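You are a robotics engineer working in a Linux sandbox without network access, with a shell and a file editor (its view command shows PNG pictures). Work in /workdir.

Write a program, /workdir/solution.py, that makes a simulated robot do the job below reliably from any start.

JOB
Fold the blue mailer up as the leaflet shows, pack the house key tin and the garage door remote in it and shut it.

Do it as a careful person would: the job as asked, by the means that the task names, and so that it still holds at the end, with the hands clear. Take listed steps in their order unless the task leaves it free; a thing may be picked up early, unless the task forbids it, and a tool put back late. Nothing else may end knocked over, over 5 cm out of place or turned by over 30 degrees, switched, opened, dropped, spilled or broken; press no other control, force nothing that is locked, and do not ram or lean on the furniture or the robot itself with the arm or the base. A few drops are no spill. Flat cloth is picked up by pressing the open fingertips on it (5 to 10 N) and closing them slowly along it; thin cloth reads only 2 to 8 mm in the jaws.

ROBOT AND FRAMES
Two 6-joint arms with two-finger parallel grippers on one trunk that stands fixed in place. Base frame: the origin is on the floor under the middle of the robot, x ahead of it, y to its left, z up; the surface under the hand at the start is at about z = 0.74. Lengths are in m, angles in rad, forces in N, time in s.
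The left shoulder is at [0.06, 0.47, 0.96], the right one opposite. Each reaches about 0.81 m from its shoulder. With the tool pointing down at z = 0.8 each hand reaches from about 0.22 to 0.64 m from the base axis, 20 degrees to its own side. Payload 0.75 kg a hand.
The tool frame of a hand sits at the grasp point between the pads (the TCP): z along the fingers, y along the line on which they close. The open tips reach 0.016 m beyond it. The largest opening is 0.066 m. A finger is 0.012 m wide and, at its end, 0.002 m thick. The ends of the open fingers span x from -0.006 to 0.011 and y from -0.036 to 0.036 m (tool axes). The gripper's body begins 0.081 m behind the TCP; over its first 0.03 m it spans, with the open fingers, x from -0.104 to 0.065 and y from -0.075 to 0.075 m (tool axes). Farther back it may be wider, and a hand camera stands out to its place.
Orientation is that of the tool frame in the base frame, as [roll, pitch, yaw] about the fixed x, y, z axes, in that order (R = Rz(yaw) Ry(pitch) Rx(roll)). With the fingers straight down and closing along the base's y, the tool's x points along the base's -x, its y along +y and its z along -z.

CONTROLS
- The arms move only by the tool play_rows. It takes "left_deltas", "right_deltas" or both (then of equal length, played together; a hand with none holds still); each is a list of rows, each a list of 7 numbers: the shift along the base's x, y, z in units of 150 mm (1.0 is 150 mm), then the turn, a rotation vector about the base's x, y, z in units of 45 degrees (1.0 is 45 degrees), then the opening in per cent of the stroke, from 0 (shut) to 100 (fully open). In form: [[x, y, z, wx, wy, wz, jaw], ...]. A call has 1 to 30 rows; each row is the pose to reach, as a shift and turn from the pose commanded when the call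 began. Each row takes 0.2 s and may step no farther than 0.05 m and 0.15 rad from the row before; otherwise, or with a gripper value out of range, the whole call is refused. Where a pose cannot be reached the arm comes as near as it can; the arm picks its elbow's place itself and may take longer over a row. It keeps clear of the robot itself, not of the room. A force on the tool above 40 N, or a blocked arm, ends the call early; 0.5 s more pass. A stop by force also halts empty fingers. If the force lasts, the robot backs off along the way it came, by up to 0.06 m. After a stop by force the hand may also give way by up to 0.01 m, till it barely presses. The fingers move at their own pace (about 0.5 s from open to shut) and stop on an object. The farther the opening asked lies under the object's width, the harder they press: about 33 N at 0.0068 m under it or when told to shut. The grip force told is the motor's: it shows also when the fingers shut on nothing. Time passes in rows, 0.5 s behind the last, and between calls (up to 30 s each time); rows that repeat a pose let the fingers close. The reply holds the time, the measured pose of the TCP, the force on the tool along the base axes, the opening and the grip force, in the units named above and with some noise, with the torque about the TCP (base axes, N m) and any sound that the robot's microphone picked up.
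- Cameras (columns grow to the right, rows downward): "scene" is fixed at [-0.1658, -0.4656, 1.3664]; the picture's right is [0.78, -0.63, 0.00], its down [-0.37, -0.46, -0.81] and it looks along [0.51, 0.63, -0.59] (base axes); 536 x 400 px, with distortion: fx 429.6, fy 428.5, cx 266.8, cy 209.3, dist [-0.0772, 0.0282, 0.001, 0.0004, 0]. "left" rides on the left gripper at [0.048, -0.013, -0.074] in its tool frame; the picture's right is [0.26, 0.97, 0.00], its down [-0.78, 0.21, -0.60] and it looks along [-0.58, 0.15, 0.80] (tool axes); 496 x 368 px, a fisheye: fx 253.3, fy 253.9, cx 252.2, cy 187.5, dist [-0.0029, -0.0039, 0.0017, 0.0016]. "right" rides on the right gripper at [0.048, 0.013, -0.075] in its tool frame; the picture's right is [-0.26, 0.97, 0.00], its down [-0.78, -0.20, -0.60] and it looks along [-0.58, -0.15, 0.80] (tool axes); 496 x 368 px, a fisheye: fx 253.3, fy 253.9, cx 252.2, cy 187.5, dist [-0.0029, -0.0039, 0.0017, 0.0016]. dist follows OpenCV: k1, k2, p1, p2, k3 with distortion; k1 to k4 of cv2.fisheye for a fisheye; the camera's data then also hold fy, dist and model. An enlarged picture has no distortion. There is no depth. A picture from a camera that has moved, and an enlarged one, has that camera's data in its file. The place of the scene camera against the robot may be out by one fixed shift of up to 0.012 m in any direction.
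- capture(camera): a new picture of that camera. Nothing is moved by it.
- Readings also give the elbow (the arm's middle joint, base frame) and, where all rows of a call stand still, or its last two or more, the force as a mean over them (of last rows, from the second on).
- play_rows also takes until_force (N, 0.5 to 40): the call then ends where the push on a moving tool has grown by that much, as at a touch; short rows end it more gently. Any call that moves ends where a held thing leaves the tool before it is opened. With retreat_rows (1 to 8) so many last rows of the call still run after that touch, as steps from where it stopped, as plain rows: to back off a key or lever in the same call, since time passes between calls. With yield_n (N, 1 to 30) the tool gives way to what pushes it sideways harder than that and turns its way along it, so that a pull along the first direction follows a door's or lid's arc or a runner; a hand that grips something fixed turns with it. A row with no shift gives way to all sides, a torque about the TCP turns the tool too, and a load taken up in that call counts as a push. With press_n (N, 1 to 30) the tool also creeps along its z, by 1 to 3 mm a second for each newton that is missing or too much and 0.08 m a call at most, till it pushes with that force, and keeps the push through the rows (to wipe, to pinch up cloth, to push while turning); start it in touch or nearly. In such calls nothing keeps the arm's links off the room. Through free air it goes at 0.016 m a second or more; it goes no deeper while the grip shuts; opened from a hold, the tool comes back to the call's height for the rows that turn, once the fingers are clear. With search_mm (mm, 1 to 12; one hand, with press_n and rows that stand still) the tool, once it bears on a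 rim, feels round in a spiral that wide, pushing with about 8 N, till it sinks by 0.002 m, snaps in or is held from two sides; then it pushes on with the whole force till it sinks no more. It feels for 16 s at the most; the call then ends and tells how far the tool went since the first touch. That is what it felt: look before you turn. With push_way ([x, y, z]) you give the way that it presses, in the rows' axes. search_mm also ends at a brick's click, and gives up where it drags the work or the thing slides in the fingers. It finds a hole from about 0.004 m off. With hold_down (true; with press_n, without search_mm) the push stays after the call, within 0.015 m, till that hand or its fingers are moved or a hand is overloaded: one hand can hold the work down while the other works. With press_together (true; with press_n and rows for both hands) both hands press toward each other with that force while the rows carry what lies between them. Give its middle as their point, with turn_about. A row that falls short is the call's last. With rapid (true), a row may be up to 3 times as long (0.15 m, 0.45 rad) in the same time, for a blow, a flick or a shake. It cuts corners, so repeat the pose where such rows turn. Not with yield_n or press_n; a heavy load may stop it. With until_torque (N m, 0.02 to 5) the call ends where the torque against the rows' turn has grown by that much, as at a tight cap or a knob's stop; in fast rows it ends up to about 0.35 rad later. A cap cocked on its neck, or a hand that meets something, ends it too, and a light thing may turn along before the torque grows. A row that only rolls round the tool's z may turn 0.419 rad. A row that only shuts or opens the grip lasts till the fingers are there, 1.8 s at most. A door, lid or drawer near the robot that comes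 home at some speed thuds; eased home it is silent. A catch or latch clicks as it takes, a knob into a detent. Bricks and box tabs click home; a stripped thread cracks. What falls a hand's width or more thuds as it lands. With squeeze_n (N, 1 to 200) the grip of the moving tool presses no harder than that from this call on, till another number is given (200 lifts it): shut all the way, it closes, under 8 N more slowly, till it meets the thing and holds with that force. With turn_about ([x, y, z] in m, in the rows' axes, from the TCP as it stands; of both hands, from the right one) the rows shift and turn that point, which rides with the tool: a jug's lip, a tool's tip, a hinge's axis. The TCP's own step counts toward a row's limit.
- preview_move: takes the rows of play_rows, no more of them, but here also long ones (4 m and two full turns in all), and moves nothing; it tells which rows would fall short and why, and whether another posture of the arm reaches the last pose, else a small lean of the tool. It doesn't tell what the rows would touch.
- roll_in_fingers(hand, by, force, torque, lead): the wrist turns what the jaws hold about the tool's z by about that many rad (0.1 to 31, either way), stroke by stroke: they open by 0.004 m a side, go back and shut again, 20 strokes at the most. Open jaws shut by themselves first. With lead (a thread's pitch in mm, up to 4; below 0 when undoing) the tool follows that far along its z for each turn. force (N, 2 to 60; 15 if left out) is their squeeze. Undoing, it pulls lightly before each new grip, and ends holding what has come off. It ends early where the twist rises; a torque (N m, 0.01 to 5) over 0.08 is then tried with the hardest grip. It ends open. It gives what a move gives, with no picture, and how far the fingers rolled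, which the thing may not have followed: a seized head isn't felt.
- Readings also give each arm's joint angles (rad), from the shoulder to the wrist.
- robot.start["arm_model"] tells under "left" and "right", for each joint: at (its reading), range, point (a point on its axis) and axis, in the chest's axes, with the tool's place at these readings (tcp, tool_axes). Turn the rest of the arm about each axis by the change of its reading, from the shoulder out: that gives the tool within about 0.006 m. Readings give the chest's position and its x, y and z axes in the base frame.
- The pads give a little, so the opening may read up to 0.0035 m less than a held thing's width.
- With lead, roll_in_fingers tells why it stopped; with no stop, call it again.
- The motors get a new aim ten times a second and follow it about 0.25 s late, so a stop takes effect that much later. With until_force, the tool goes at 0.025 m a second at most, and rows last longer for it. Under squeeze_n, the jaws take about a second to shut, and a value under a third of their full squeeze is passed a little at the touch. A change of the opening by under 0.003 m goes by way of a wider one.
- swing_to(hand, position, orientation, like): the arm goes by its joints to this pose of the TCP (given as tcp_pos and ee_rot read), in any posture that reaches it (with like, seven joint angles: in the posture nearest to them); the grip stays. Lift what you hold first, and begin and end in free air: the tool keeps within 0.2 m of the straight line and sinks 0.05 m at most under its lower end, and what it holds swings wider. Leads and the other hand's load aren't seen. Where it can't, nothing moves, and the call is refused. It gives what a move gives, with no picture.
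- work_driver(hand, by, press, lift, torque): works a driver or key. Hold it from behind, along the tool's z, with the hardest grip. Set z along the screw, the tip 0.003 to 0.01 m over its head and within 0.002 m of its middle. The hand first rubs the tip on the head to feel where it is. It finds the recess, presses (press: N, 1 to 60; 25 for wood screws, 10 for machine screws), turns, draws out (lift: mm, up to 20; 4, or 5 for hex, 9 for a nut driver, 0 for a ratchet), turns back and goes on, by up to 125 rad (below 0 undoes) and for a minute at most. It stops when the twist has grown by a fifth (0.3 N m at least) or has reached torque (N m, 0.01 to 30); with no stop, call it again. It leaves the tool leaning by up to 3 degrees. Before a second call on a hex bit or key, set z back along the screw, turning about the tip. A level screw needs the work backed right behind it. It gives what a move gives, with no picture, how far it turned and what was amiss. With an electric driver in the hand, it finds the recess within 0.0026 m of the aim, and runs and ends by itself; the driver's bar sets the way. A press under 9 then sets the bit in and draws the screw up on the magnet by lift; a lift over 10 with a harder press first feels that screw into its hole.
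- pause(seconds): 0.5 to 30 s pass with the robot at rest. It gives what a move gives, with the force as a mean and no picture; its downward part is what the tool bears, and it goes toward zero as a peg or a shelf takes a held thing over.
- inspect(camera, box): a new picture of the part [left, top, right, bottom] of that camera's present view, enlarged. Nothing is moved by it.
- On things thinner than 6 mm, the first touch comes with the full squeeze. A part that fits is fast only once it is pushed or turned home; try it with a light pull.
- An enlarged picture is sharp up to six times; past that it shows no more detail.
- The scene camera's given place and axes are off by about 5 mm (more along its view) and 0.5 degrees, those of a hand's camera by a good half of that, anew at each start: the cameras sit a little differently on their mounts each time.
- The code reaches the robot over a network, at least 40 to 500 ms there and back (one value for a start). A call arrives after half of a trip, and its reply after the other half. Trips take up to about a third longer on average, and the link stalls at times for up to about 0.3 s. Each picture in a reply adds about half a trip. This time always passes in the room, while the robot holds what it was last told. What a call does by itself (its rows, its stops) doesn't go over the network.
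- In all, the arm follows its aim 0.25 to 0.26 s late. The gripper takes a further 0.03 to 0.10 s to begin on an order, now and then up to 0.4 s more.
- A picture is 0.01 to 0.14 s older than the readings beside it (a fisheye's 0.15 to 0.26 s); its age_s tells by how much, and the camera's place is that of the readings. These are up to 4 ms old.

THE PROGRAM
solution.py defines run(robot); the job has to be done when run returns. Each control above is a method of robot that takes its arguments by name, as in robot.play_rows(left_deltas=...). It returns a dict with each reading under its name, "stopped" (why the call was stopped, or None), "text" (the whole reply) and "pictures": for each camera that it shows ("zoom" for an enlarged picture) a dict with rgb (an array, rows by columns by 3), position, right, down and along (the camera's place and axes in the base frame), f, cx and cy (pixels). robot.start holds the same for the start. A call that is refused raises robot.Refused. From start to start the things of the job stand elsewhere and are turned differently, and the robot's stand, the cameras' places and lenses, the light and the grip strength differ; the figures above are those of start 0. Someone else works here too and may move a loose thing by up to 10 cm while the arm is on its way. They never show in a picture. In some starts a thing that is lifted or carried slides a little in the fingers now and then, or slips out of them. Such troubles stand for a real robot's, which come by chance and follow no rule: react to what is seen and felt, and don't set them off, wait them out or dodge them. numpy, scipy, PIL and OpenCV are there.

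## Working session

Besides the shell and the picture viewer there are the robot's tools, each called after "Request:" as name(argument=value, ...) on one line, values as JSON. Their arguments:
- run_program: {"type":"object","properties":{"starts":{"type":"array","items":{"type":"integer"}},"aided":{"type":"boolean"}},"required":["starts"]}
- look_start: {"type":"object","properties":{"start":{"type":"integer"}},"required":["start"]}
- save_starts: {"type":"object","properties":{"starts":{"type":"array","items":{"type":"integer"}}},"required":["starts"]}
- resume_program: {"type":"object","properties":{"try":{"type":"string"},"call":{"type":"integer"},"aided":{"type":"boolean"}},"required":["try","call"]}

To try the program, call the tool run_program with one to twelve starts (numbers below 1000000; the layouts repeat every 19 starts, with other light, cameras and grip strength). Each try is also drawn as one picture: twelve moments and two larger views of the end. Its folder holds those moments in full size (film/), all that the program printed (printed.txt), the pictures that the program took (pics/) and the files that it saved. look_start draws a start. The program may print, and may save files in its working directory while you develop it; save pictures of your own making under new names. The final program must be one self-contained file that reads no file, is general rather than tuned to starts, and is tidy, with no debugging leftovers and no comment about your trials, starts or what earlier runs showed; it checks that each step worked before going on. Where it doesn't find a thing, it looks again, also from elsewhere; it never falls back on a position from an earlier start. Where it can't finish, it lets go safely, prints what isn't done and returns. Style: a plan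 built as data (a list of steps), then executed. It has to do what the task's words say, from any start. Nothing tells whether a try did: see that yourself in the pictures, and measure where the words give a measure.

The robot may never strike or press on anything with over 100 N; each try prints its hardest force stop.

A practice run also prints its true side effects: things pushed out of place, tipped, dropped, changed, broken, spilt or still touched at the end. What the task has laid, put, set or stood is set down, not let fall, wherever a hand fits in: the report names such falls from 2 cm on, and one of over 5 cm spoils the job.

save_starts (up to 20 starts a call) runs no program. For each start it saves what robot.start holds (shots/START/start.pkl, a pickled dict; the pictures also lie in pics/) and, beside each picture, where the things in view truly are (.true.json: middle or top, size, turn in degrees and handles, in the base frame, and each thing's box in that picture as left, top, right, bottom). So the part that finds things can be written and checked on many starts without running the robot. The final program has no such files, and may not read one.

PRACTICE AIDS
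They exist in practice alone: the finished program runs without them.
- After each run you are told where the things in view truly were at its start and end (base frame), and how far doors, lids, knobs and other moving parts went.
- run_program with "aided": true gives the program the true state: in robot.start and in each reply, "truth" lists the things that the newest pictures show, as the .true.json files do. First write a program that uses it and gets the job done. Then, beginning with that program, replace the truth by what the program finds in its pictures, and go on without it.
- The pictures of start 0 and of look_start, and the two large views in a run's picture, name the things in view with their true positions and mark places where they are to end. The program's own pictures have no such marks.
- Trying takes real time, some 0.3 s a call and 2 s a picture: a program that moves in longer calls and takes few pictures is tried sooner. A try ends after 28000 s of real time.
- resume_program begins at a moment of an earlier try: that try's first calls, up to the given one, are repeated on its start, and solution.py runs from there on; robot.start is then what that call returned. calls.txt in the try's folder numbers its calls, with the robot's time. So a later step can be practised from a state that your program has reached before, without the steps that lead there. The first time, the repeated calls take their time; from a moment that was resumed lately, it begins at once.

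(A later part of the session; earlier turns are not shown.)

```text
truly, parts that move: blue mailer right wall top turns from 90 (shut) to 0 (open) degrees: -0 at the start, -0 to 90.4 on the way, 88.3 at the end; blue mailer right inner wall turns from 90 (shut) to 0 (open) degrees: -0 at the start, -0 to 110.4 on the way, 91 at the end; blue mailer right outer wall turns from 90 (shut) to 0 (open) degrees: -0 at the start, -0 to 90.5 on the way, 89.5 at the end; blue mailer right front ear turns from 90 (shut) to 0 (open) degrees: -0 at the start, -62.5 to 146.9 on the way, 89.4 at the end; blue mailer right back ear turns from 90 (shut) to 0 (open) degrees: 0 at the start, -51.3 to 172 on the way, 89.4 at the end; blue mailer left front ear turns from 90 (shut) to 0 (open) degrees: -0 at the start, -90.6 to 152.3 on the way, 89.4 at the end; blue mailer front wall turns from 90 (shut) to 0 (open) degrees: 0 at the start, -1.1 to 156.5 on the way, 89.1 at the end; blue mailer left outer wall turns from 90 (shut) to 0 (open) degrees: -0 at the start, -1.4 to 90.5 on the way, 89.5 at the end

start 80: the program ran to its end; ended at 848 s after 448 calls; force stops 0; side effects: none; picture: runs/074_start80/film.png
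truly, at the start (base frame, m): blue mailer middle [0.388, -0.001, 0.742], turned -45.0 degrees; house key tin middle [0.447, 0.299, 0.748], turned 156.0 degrees; blue mailer inside top [0.391, 0.002, 0.743], turned -45.0 degrees; garage door remote middle [0.399, -0.259, 0.748], turned -177.0 degrees; blue mailer front wall middle [0.335, -0.053, 0.742], turned to -0.0 degrees (shut 90.0, open 0.0); blue mailer left lid wing middle [0.429, 0.17, 0.742], turned to -0.0 degrees (shut 90.0, open 0.0); blue mailer right front ear middle [0.406, -0.124, 0.742], turned to -0.0 degrees (shut 90.0, open 0.0); blue mailer tuck flap middle [0.545, 0.154, 0.742], turned to 0.0 degrees (shut 90.0, open 0.0); blue mailer right outer wall middle [0.467, -0.081, 0.742], turned to -0.0 degrees (shut 90.0, open 0.0); blue mailer left back ear middle [0.371, 0.123, 0.742], turned to 0.0 degrees (shut 90.0, open 0.0); blue mailer lid middle [0.495, 0.105, 0.742], turned to -0.0 degrees (shut 90.0, open 0.0); blue mailer left front ear middle [0.265, 0.019, 0.742], turned to -0.0 degrees (shut 90.0, open 0.0); blue mailer right wall top middle [0.49, -0.104, 0.742], turned to -0.0 degrees (shut 90.0, open 0.0); blue mailer right inner wall middle [0.512, -0.126, 0.742], turned to -0.0 degrees (shut 90.0, open 0.0); blue mailer left outer wall middle [0.309, 0.079, 0.742], turned to -0.0 degrees (shut 90.0, open 0.0); blue mailer back wall middle [0.442, 0.053, 0.742], turned to -0.0 degrees (shut 90.0, open 0.0)
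truly, at the end (base frame, m): blue mailer middle [0.397, 0.014, 0.741], turned -94.0 degrees; house key tin middle [0.4, 0.015, 0.751], turned 87.0 degrees; blue mailer inside top [0.401, 0.014, 0.743], turned -94.0 degrees; garage door remote middle [0.403, 0.008, 0.767], turned -93.0 degrees; blue mailer right wall top middle [0.391, -0.066, 0.799], turned to 92.7 degrees (shut 90.0, open 0.0); blue mailer right front ear middle [0.364, -0.064, 0.769], turned to 89.4 degrees (shut 90.0, open 0.0); blue mailer right outer wall middle [0.391, -0.069, 0.771], turned to 89.5 degrees (shut 90.0, open 0.0); blue mailer right inner wall middle [0.392, -0.062, 0.771], turned to 86.5 degrees (shut 90.0, open 0.0); blue mailer right lid wing middle [0.394, -0.053, 0.777], turned to 103.2 degrees (shut 90.0, open 0.0); blue mailer left wall top middle [0.404, 0.094, 0.799], turned to 92.7 degrees (shut 90.0, open 0.0); blue mailer left outer wall middle [0.404, 0.097, 0.771], turned to 89.5 degrees (shut 90.0, open 0.0); blue mailer left inner wall middle [0.403, 0.09, 0.771], turned to 86.5 degrees (shut 90.0, open 0.0); blue mailer left lid wing middle [0.404, 0.081, 0.777], turned to 103.3 degrees (shut 90.0, open 0.0); blue mailer left front ear middle [0.377, 0.096, 0.769], turned to 89.4 degrees (shut 90.0, open 0.0); blue mailer lid middle [0.398, 0.014, 0.797], turned to 91.6 degrees (shut 90.0, open 0.0); blue mailer front wall middle [0.351, 0.018, 0.77], turned to 89.1 degrees (shut 90.0, open 0.0)
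truly, parts that move: blue mailer front wall turns from 90 (shut) to 0 (open) degrees: -0 at the start, -1.7 to 149.8 on the way, 89.1 at the end; blue mailer left lid wing turns from 90 (shut) to 0 (open) degrees: -0 at the start, -6.5 to 172 on the way, 103.3 at the end; blue mailer right front ear turns from 90 (shut) to 0 (open) degrees: -0 at the start, -87.8 to 146.6 on the way, 89.4 at the end; blue mailer tuck flap turns from 90 (shut) to 0 (open) degrees: 0 at the start, 0 to 111.4 on the way, 87.9 at the end; blue mailer right outer wall turns from 90 (shut) to 0 (open) degrees: -0 at the start, -2.1 to 90.5 on the way, 89.5 at the end; blue mailer left back ear turns from 90 (shut) to 0 (open) degrees: 0 at the start, -58.7 to 172 on the way, 89.4 at the end; blue mailer lid turns from 90 (shut) to 0 (open) degrees: -0 at the start, -109.5 to 95.2 on the way, 91.6 at the end; blue mailer left front ear turns from 90 (shut) to 0 (open) degrees: -0 at the start, -38.5 to 144.7 on the way, 89.4 at the end
```

```bash
cd /workdir && ls && ls runs | tail -30 && wc -l src/*.py solution.py
```

```text
dev
final_074.py
mk
pics
runs
shots
solution.py
src
src_065
src_066
src_068
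src_069
src_071
src_072
src_073
src_074
start0
072_start51
072_start52
072_start53
072_start54
072_start55
072_start56
073_start57
073_start58
073_start59
073_start60
073_start61
073_start62
073_start63
073_start64
073_start65
073_start66
073_start67
073_start68
074_start69
074_start70
074_start71
074_start72
074_start73
074_start74
074_start75
074_start76
074_start77
074_start78
074_start79
074_start80
   199 src/a_geom.py
   258 src/b_arm.py
   293 src/c_look.py
   768 src/d_job.py
  1518 solution.py
  3036 total
```

```bash
cd /workdir && cat src/d_job.py | sed -n 1,420p
```

```text
# ---------------------------------------------------------------- the job

# Views for calibrating: x, distance to the hand's own side, z, camera side, lean azimuth, lean.
SURVEY = [(450, 90, 130, 15, 15, 60), (460, 80, 100, 60, -45, 30), (400, 180, 120, 75, -150, 40),
          (370, 20, 140, -165, -120, 60), (330, 50, 150, -60, -90, 60), (400, 130, 120, -135, -135, 50),
          (310, 20, 140, 180, 30, 30)]
# Views for finding the things: x, distance to the hand's own side.
SEARCH = [(360, 330), (300, 230), (440, 230), (440, 430), (280, 430), (360, 90)]
# Where the mailer lies for each part of the work, so that both arms reach it well.
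FLAT_PLACE, BACK_PLACE = Frame(392, -5, 0), Frame(348, -10, 38)
SIDE_PLACE = {"left": Frame(375, 10, -10), "right": Frame(375, 25, 5)}
LID_PLACE = Frame(375, 10, -9)
HIGH_VIEW = vec(-55, -115, 200), tool(-105, (75, 20))   # for the right camera, of the lid
LOW_VIEW = vec(-35, -125, 100), tool(-100, (80, 30))
WING_AXES = {"left": edge_grip(0, 0, -98, -1)[1], "right": edge_grip(0, 0, 130, 1)[1]}   # how each hand takes the lid
SHUT = 172   # from this slope on, the lid is level with the walls
TRIES = 3


def require(condition, complaint):
    if not condition:
        raise Trouble(complaint)


class Eyes(Hands):
    """Keeps track of the mailer (`state`: its place and the angle of each crease) and finds the things."""

    def __init__(self, robot):
        super().__init__(robot)
        self.state = dict.fromkeys(list(PANELS)[1:], 0.0)
        self.seen = {}
        self.holder = None   # the hand that pinches the front wall
        self.fetcher = {TIN: "left", REMOTE: "right"}   # the hand that looks for each thing first
        self.load = None     # the thing in a hand, with the place and the way that it lay
        self.pile = vec(3, 0)   # where the things go in the tray
        self.lid_held = False

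    def believe(self, state):
        self.state.update(state)
        self.frame = Frame(self.state["x"], self.state["y"], self.state["yaw"])

    def picture(self, hand):
        self.seen[hand] = View(self.arms[hand], self.robot.capture(camera=hand)["pictures"][hand])
        return self.seen[hand]

    def aside(self, *hands):
        self.swing({hand: [(vec(350, 280 * SIDE[hand], 200), tool(180, (-45 * SIDE[hand], 10)), WIDE)]
                    for hand in hands}, WORLD)

    def outlook(self, hand, target):
        az = -65 * SIDE[hand]
        p = self.frame.world(target) - heading(az) * 120 + UP * 140
        return np.clip(p, (270, -300, 0), (470, 400, 260)), tool(az + 180, (az, 20)), WIDE

    def look(self, movers=(), target=(0, 0, 30), folds=None, cameras=HANDS, tilted=False, instead=None):
        """Measures the mailer and returns the misfit. The `movers` first go to see it well.

        folds: {crease: (angle expected, spread)}; instead: the same for the case that the last step has failed."""
        def fit(case):
            expected = {**self.state, **{name: angle for name, (angle, _) in case.items()},
                        "z": 0, "roll": 0, "pitch": 0}
            spreads = {"x": 20, "y": 20, "yaw": 8, **{name: 3 for name in PANELS if abs(expected.get(name, 0)) > 4},
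                       **{name: spread for name, (_, spread) in case.items()},
                       **({"z": 8, "roll": 5, "pitch": 5} if tilted else {})}
            state = fit_mailer(views, expected, spreads)
            return misfit(views, state), {key: state[key] for key in state if key in case or key not in PANELS}

        for _ in range(3):
            if movers:
                self.swing({hand: [self.outlook(hand, target)] for hand in movers}, WORLD)
            self.pause(0.5)
            views, before = [self.picture(hand) for hand in cameras], self.frame
            wrong, state = fit(folds or {})
            if instead and (other := fit(instead))[0] < 0.65 * wrong - 0.003:
                wrong, state = other
            self.believe(state)
            if wrong < 0.16 and (not movers or self.frame.near(before, 50, 25)):
                return wrong
        raise Trouble("the mailer does not look as it should")

    def look_round(self, **what):
        """A look with every hand that is free."""
        self.look([hand for hand in HANDS if hand != self.holder], **what)

    def survey(self):
        views = [View(arm, self.robot.start["pictures"][hand]) for hand, arm in self.arms.items()]
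        for _ in range(3):
            self.aside(*HANDS)
            for hand, s in SIDE.items():
                for x, y, z, face, az, lean in SURVEY:
                    self.swing({hand: [(vec(x, 40 + s * y, z), tool(s * face, (s * az, lean)), WIDE)]}, WORLD, wait=4)
                    views.append(self.picture(hand))
                self.aside(hand)
            place, errors = calibrate(list(self.arms.values()), views)
            if sum(len(e) > 30 and np.median(abs(e)) < 0.8 for e in errors) >= len(views) - 2:
                return self.believe(place)
            views = []
        raise Trouble("the views of the blank do not agree")

    def see_thing(self, hand, name, middle, reach):
        """The middle and long axis (azimuth) of the thing's top, if this hand's camera sees it there."""
        score, p, R = find_thing(self.picture(hand), name, middle, reach)
        if score > 0.78:
            return p, np.degrees(np.arctan2(R[1, 0], R[0, 0]))

    def search(self, name):
        """Looks for the thing from one place after another. The hand that sees it will fetch it."""
        for hand in (self.fetcher[name], OTHER[self.fetcher[name]]):
            s = SIDE[hand]
            for x, y in SEARCH:
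                p = vec(x, y if s > 0 else -0.8 * y, 230)
                self.swing({hand: [(p, tool(s * 165), WIDE)]}, WORLD, wait=4)
                if found := self.see_thing(hand, name, vec(p[0] + 50, p[1], THICK), 190):
                    self.fetcher[name] = hand
                    return found
            self.aside(hand)
        raise Trouble("the %s is not to be seen" % name)


class Walls(Eyes):
    """Turns the blank into a tray."""

    def rise(self, hands, height):
        self.go({hand: [(self.planned(hand) + UP * height,)] for hand in hands}, step=15, free=True)

    def touch_down(self, spots, force, **options):
        self.go({hand: [(p + UP * 22,)] for hand, p in spots.items()}, free=True)
        self.go({hand: [(p + UP * 2,)] for hand, p in spots.items()}, step=10)
        self.press(spots, force, **options)

    def drag(self, goal):
        """Slides the flat blank with shut fingers pressed on its side walls."""
        for _ in range(4):
            self.look_round(target=(20, 0, 0))
            if self.frame.near(goal, 22, 6) and abs(self.frame.origin[0] - goal.origin[0]) < 11:
                return
            spots = {}
            for hand, s in SIDE.items():
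                reach = lambda p: np.linalg.norm((self.frame.world(p) - self.arms[hand].points[0])[:2])
                spot = min((vec(u, s * v, CARD) for u in (-30, 0, 30) for v in (90, 115, 150, 185)),
                           key=lambda p: max(reach(p), 540) + max(310 - self.frame.world(p)[0], 0)
                           + np.hypot(p[0], s * p[1] - 115) / 10)
                if all(self.arms[hand].reaches(self.frame.world(spot + UP * z), self.frame.R @ tool(180))
                       for z in (0, 90)):
                    spots[hand] = spot
            require(spots, "the blank is out of reach")
            if len(spots) == 1:
                self.aside(OTHER[min(spots)])
            self.swing({hand: [(p + UP * 90, tool(180), 0)] for hand, p in spots.items()})
            self.touch_down(spots, 8)
            ways = {hand: [self.frame.carried(self.pose(hand), goal, k / 4) for k in range(1, 5)] for hand in spots}
            for part in (slice(None), slice(3, None)):
                self.go({hand: way[part] for hand, way in ways.items()}, step=8, turn=3, wait=2, free=True,
                        press_n=8, push_way=DOWN)
            self.rise(spots, 60)
            self.believe(dict(x=goal.origin[0], y=goal.origin[1], yaw=goal.yaw))
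        raise Trouble("the blank does not slide to its place")

    def arch(self):
        """Squeezes the front ears toward each other till one buckles down and props up the front edge."""
        way = {hand: heading(-123 * s) for hand, s in SIDE.items()}
        axes = {hand: tool(147 * s, (-130 * s, 14)) for hand, s in SIDE.items()}
        pad = lambda hand, v, z: astride(vec(-84, SIDE[hand] * (v + 3.2), z), axes[hand], way[hand], WIDE)
        self.swing({hand: [(pad(hand, 132, 60), axes[hand], WIDE)] for hand in HANDS})
        self.go({hand: [(pad(hand, 132, z),) for z in (10, 5, 1)] for hand in HANDS}, step=15)
        self.press(HANDS, 6)
        low = {hand: (self.at(hand) - pad(hand, 122, 0))[2] for hand in HANDS}
        for squeeze in (10, 14, 18, 21, 24, 27):
            self.go({hand: [(pad(hand, 122 - squeeze, low[hand]),)] for hand in HANDS}, step=2, wait=1,
                    press_n=6, push_way=DOWN)
            if sum((pad(hand, 122, 0) - self.at(hand))[1] * s for hand, s in SIDE.items()) > 38:
                break
        self.go({hand: [(self.planned(hand) + vec(0, s * (squeeze + 12), z),) for z in (2, 50)]
                 for hand, s in SIDE.items()}, step=8, free=True)

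    def front_gaps(self):
        """How high the front edge stands off the table on each side."""
        self.look_round(target=(-50, 0, 0), tilted=True, folds={
            name: (self.state[name], 25) for name in ("left front ear", "right front ear")})
        return {hand: self.state["z"] + (tilt_of(self.state) @ on_panel("front", -104, 45 * s, self.state))[2]
                for hand, s in SIDE.items()}

    def front_stands(self):
        ears = lambda *angle: {side + " front ear": angle for side in HANDS}
        self.look_round(target=(-30, 0, 20), folds={"front": (79, 4), **ears(-28, 4)},
                        instead={"front": (15, 20), **ears(0, 12)})
        return self.state["front"] > 60

    def fold_front(self):
        if self.state["front"] > 20 and self.front_stands():
            return
        propped = lambda hand: self.state["front"] > 20 or self.state[hand + " front ear"] < -20
        if not any(map(propped, HANDS)):
            self.drag(FLAT_PLACE)
            self.arch()
        gaps = self.front_gaps()
        hand = max(gaps, key=gaps.get)
        require(gaps[hand] > 10 and propped(hand), "the front edge has not come up")
        s, other, forward = SIDE[hand], OTHER[hand], heading(0)
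        axes = lambda lean, aside=0: tool(90 * s, (0, lean), (90 * s, aside))
        under = lambda u, z, lean: (astride(vec(u, 45 * s, z), axes(lean), forward, WIDE), axes(lean), WIDE)

        def stroke(angle):
            R = axes(np.interp(angle, (15, 50, 138), (32, 18, 12)), np.interp(angle, (40, 138), (0, -15)))
            jaw = np.interp(angle, (15, 50, 100), (66, 40, 28))
            tip = hooked("front", 58, angle, 45 * s, R, 11) + forward * np.interp(angle, (30, 50, 90), (6, 6, 0))
            return astride(tip, R, forward, jaw), R, jaw

        holding, spot = tool(90 * s, (115 * s, 36)), vec(22, -5 * s, 8)
        self.swing({other: [(vec(50, -90 * s, 100), holding, 0)]})
        self.swing({hand: [under(-108, 70, 22)]})
        self.move(hand, under(-112, 20, 23), step=10, free=True)
        self.move(hand, under(-111, 4, 24), under(-101, 3, 28), under(-90, 3, 33), step=6)
        self.swing({other: [(spot + UP * 50, holding, 0)]})
        self.touch_down({other: spot}, 13, hold_down=True)
        self.believe(dict(zip("xy", self.frame.world((np.clip(self.at(other)[0] - spot[0], 0, 7), 0, 0)))))
        self.move(hand, under(-93, 3, 33), step=3)
        self.state["front"] = 79
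        self.take_up_play(hand, UP * 10, 6)
        self.move(hand, *map(stroke, (20, 30, 45, 60, 75, 90, 105, 120, 138)), step=8)
        self.move(hand, (None,), wait=22, press_n=14, free=True)
        self.move(hand, *[stroke(angle)[:1] for angle in (120, 100, 80, 65)], step=12, free=True)
        self.take_up_play(other, UP * 10, 4)
        self.move(other, (self.planned(other) + UP * 22,), step=8)
        self.move(other, (vec(70, -70 * s, 110),), free=True)
        self.rise([hand], 60)
        require(self.front_stands(), "the front wall has not stayed up")

    def pinch(self, hand, what):
        self.jaws(hand, 0, wait=3)
        require(0.8 < self.arms[hand].gap < 4.5, "the %s is not between the fingers" % what)

    def let_go(self):
        if hand := self.holder:
            self.holder = None
            self.jaws(hand, 30)
            self.move(hand, backed(self.pose(hand), 60), free=True)

    def hold(self, hand, goal, along=48, lean=24):
        """Takes the mailer by its front wall, holds that upright and brings it to `goal`."""
        s = SIDE[hand]
        grip = edge_grip(-80, along * s, -lean * s, s)
        if self.holder != hand or self.arms[hand].gap < 0.8:
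            self.let_go()
            self.state["front"] = 86
            self.look_round()
            p, R = folded("front", grip, self.state)
            self.swing({hand: [(*backed((p - vec(0, 7 * s, -4), R), 45), 36)]})
            self.look(cameras=[OTHER[hand], hand])
            self.move(hand, backed((p - vec(0, 7 * s, 0), R), 30), (p, R), step=8)
            self.holder = hand
            self.pinch(hand, "front wall")
        elif self.frame.near(goal, 20, 8):
            return
        for _ in range(3):
            self.aside(OTHER[hand])
            upright = swung(self.pose(hand), vec(-46.5, 0, CARD / 2), (0, 1, 0), 90 - self.front_tilt(hand))
            p, R = upright[0] * (1, 1, 0) + UP * min(upright[0][2], 36), upright[1]
            self.move(hand, *[self.frame.carried((p + UP * 2, R), goal, k) for k in (0, 0.5, 1)], step=10, turn=4)
            self.believe(dict(x=goal.origin[0], y=goal.origin[1], yaw=goal.yaw, front=90))
            self.move(hand, (p, R), free=True)
            self.move(hand, (p - UP, R))
            self.look_round()
            require(self.arms[hand].gap > 0.8 and abs(self.at(hand)[0] + 46.5) < 9, "the front wall has slipped away")
            if self.frame.near(goal, 15, 6):
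                return
        raise Trouble("the mailer does not follow the hand")

    def front_tilt(self, hand):
        """The angle of the front wall, from the fingers that pinch it."""
        normal = self.pose(hand)[1][:, 1] * SIDE[hand]
        return np.degrees(np.arctan2(normal[0], normal[2]))

    def fold_back(self):
        """The left hand pinches a corner of the lid and pushes it in, so that the back wall folds far over and sets."""
        if self.state["back"] > 78:
            return
        self.hold("right", BACK_PLACE, 45, 15)
        level = swung(self.pose("right"), vec(-46.5, 0, CARD / 2), (0, 1, 0), 5)
        front = lambda roll: rolled(level, roll, 121)
        corner = lambda back, slope, roll=0: rolled(
            folded("lid", edge_grip(176, 50, -135, -1), {"back": back, "lid": slope - back}), roll, 121)
        first = self.state["back"], self.state["back"] + self.state["lid"]
        tilt = 22 if corner(*first)[0][2] < 55 else 0
        self.move("right", *map(front, (0, tilt / 2, tilt)), step=8, turn=3)
        p, R = corner(*first, tilt)
        self.swing({"left": [(p - R[:, 2] * 60 + UP * 40, R, 50)]})
        self.move("left", backed((p, R), 50), free=True)
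        self.move("left", (p,), step=8)
        self.pinch("left", "lid")
        stages = ((15, 25, 0.8), (30, 42, 0.4), (45, 50, 0.1), (60, 52, 0), (75, 52, 0), (90, 52, 0), (105, 52, 0),
                  (120, 50, 0), (135, 49, 0), (150, 48, 0))
        self.together([{"right": front(roll * tilt), "left": corner(back, slope, roll * tilt)}
                       for back, slope, roll in stages if back > first[0] + 8], step=8, turn=4)
        p, R = corner(150, 48)
        for _ in range(2):
            p = p + (corner(150, 48)[0] - self.at("left") + (self.at("right") - level[0]) * (1, 0, 0)) * (1, 0, 1)
            self.move("left", (p, R), step=8)
        self.pause(28)
        self.move("left", corner(135, 42), corner(120, 35), corner(103, 27), step=8, turn=4)
        self.jaws("left", 30)
        self.move("left", backed(corner(103, 27), 50), free=True)
        self.look_round(target=(50, 0, 40), folds={"back": (88, 15), "lid": (-58, 15), "left back ear": (-30, 4),
                                                   "right back ear": (-30, 4)})
        require(self.state["back"] > 78, "the back wall has not stayed up")

    def fold_ear(self, hand, wall):
        """One finger sweeps the ear in. At the back the other goes behind the wall, and the two clamp the ear flat."""
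        s, back, name = SIDE[hand], wall == "back", "%s %s ear" % (hand, wall)
        w, first, least = (1, -30, 86) if back else (-1, -45, 58)
        self.hold(OTHER[hand], SIDE_PLACE[hand])

        def sweep(angle, off=4, behind=None):
            az = -90 + np.interp(angle, (0, 100, 150), (-15, 0, 0) if back else (15, 0, -7))
            v = 113 + back * np.interp(angle, (60, 105, 135, 150), (0, 2, 2, -6))
            p = on_panel(name, 59 * w, v * s, {**self.state, name: angle}, -off)
            high = np.interp(angle, (40, 120), (0, 10)) if back else 4
            R, behind = tool((az + 180) * s, (az * s, 50 + high)), behind or np.interp(angle, (105, 125), (12, 5))
            jaw = back * np.interp(angle, (20, 80), (0, 48 + behind - p[0]))
            return astride(vec(p[0], p[1], 14 + high), R, heading(0), jaw), R, jaw

        p, R, _ = sweep(first, 22)
        self.swing({hand: [(p - R[:, 2] * 60 + UP * 10, R, 0)]})
        self.move(hand, backed((p, R), 25), free=True)
        self.move(hand, (p,), step=10)
        self.state[wall] = min(self.state[wall], 92)
        self.move(hand, *map(sweep, np.linspace(first + 10, 60 if back else 152, 10)), step=8)
        if back:
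            self.steer(hand, self.holder, map(sweep, (75, 90, 105, 120, 135, 150)), step=6)
            self.jaws(hand, 0, wait=16)
        clamped = not back or 1.2 < self.arms[hand].gap < 8
        way = [sweep(angle, 4, -5) for angle in ((140, 120, 100) if back else (130, 110, 90, 70))]
        self.move(hand, *way, (way[-1][0] + vec(0, 40 * s, 25),), step=10, free=True)
        self.look_round(target=(0, 50 * s, 25),
                        folds={name: (least + 14, 4), "back": (self.state["back"], 3 + 3 * back)})
        self.state[name] = ear_angle(self.seen[hand], self.state, name)
        require(clamped and self.state[name] > least, "the %s has not stayed in" % name)

    def side_stroke(self, hand, outer, total, lean, jaw, lap, off):
        """One finger lies `lap` from the inner wall's end; `total` is the sum of the side's three creases."""
        s, R = SIDE[hand], tool(180, (-90 * SIDE[hand], lean))
        creases = {hand + " outer": outer, hand + " top": (total - outer) / 2, hand + " inner": (total - outer) / 2}
        return astride(on_panel(hand + " inner", 17, s * (204 - lap), creases, -off), R, vec(0, s, 0), jaw), R, jaw

    def lift_side(self, hand):
        """The holder rolls the mailer; the hand reaches under the raised side and carries it up and over."""
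        s, other = SIDE[hand], OTHER[hand]
        rim = 84 if self.state[other + " outer"] > 45 else 121
        level, roll = self.pose(other), s * 24 * 288 / (204 + rim)
        axes = lambda lean: tool(180, (-90 * s, lean))
        self.swing({hand: [(vec(-75, 165 * s, 110), axes(60), 0)]})
        self.move(other, rolled(level, roll / 2, rim), rolled(level, roll, rim), step=8, turn=3)
        self.move(hand, (vec(-75, 160 * s, 62), axes(66)), free=True)
        self.move(hand, (vec(17, 158 * s, 62),), step=12)
        self.together([{other: rolled(level, roll / 2, rim), hand: (vec(17, 154 * s, 68),)},
                       {other: level, hand: self.side_stroke(hand, 46, 50, 66, 0, 26, 3)}], step=6, turn=3)
        return [(60, 65, 58, 0, 25, 2), (75, 80, 48, 0, 24, 2), (88, 97, 36, 12, 23, 2), (90, 125, 28, 30, 23, 1),
                (91, 155, 20, 42, 23, 1), (92, 180, 12, 46, 24, 1), (92, 210, 7, 42, 22, 1), (91, 235, 5, 36, 18, 1)]

    def straddle_side(self, hand):
        """Brings the open fingers down round a side that has sprung back."""
        outer = self.state[hand + " outer"]
        p, R, jaw = self.side_stroke(hand, outer, 154, 45, 58, 23, 14)
        self.swing({hand: [(p + UP * 50, R, jaw)]})
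        self.move(hand, (p,), free=True)
        return [(outer, 156, 45, 56, 23, 1), ((outer + 91) / 2, 168, 42, 52, 23, 1), (91, 180, 38, 52, 23, 1),
                (91, 210, 24, 43, 22, 1), (91, 235, 12, 34, 18, 1)]

    def fold_side(self, hand):
        """Stands the outer wall up, rolls the inner wall over the ears and strokes its tab down into the slot."""
        s, axes = SIDE[hand], lambda lean: tool(180, (-90 * SIDE[hand], lean))
        self.hold(OTHER[hand], SIDE_PLACE[hand])
        self.clicked = False
        if self.state[hand + " outer"] < 78:
            rows = self.lift_side(hand) if self.state[hand + " outer"] < 35 else self.straddle_side(hand)
            self.move(hand, *[self.side_stroke(hand, *row) for row in rows + [(90, 250, 5, 27, 13, 1)]], step=6, turn=4)
            self.seat(hand)
        else:
            self.swing({hand: [(vec(8, 68 * s, 110), axes(55), 0)]})
        self.move(hand, (vec(8, 68 * s, 82), axes(55), 0), free=True)
        self.move(hand, (vec(8, 66 * s, 66),), step=8)
        self.press([hand], 12, rows=9)
        self.move(hand, (vec(17, 100 * s, 110),), free=True)
        self.look_round(target=(0, 40 * s, 30), folds=self.side_angles(hand, 90, 90, 90, 90, 3),
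                        instead=None if self.clicked else self.side_angles(hand, 51, 38, 70, 88, 10))
        require(self.clicked, "the %s tab has not clicked home" % hand)

    def side_angles(self, hand, outer, top, inner, ears, spread):
        angles = {"outer": outer, "inner": inner, "front ear": ears, "back ear": ears}
        return {hand + " top": (top, 3), **{hand + " " + part: (angle, spread) for part, angle in angles.items()}}

    def seat(self, hand):
        """Clamps the doubled side and rocks it, so that the inner finger works the tab down into its slot."""
        s, axes = SIDE[hand], lambda lean: tool(180, (-90 * SIDE[hand], lean))
        z = self.planned(hand)[2]
        for _ in range(3):
            self.move(hand, (vec(17, 78 * s, z), axes(5), 0), wait=3)
            self.move(hand, (vec(17, 80 * s, z - 2), axes(-12)), turn=2, wait=1)
            if self.clicked:
                break
            self.move(hand, (None, None, 14), wait=2)
            self.move(hand, (vec(17, 78 * s, z), axes(5)), turn=3)
        self.move(hand, (None, None, 28), wait=2)
        self.move(hand, (vec(17, 79 * s, 80), axes(6)), free=True)


class Job(Walls):
    """Packs the tray and shuts it."""

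    def pick(self, name):
        """Lifts the thing by the middle of its long sides."""
        middle, az = self.search(name)
        for _ in range(5):
            hand = self.fetcher[name]
            home = self.arms[hand].points[0] - middle
            face = min(az, az + 180, key=lambda a: abs(wrap(a - np.degrees(np.arctan2(home[1], home[0])))))
            self.swing({hand: [(middle + UP * 60, tool(face), WIDE)]}, WORLD, wait=4)
            before, (middle, az) = middle, self.see_thing(hand, name, middle, 120) or self.search(name)
```

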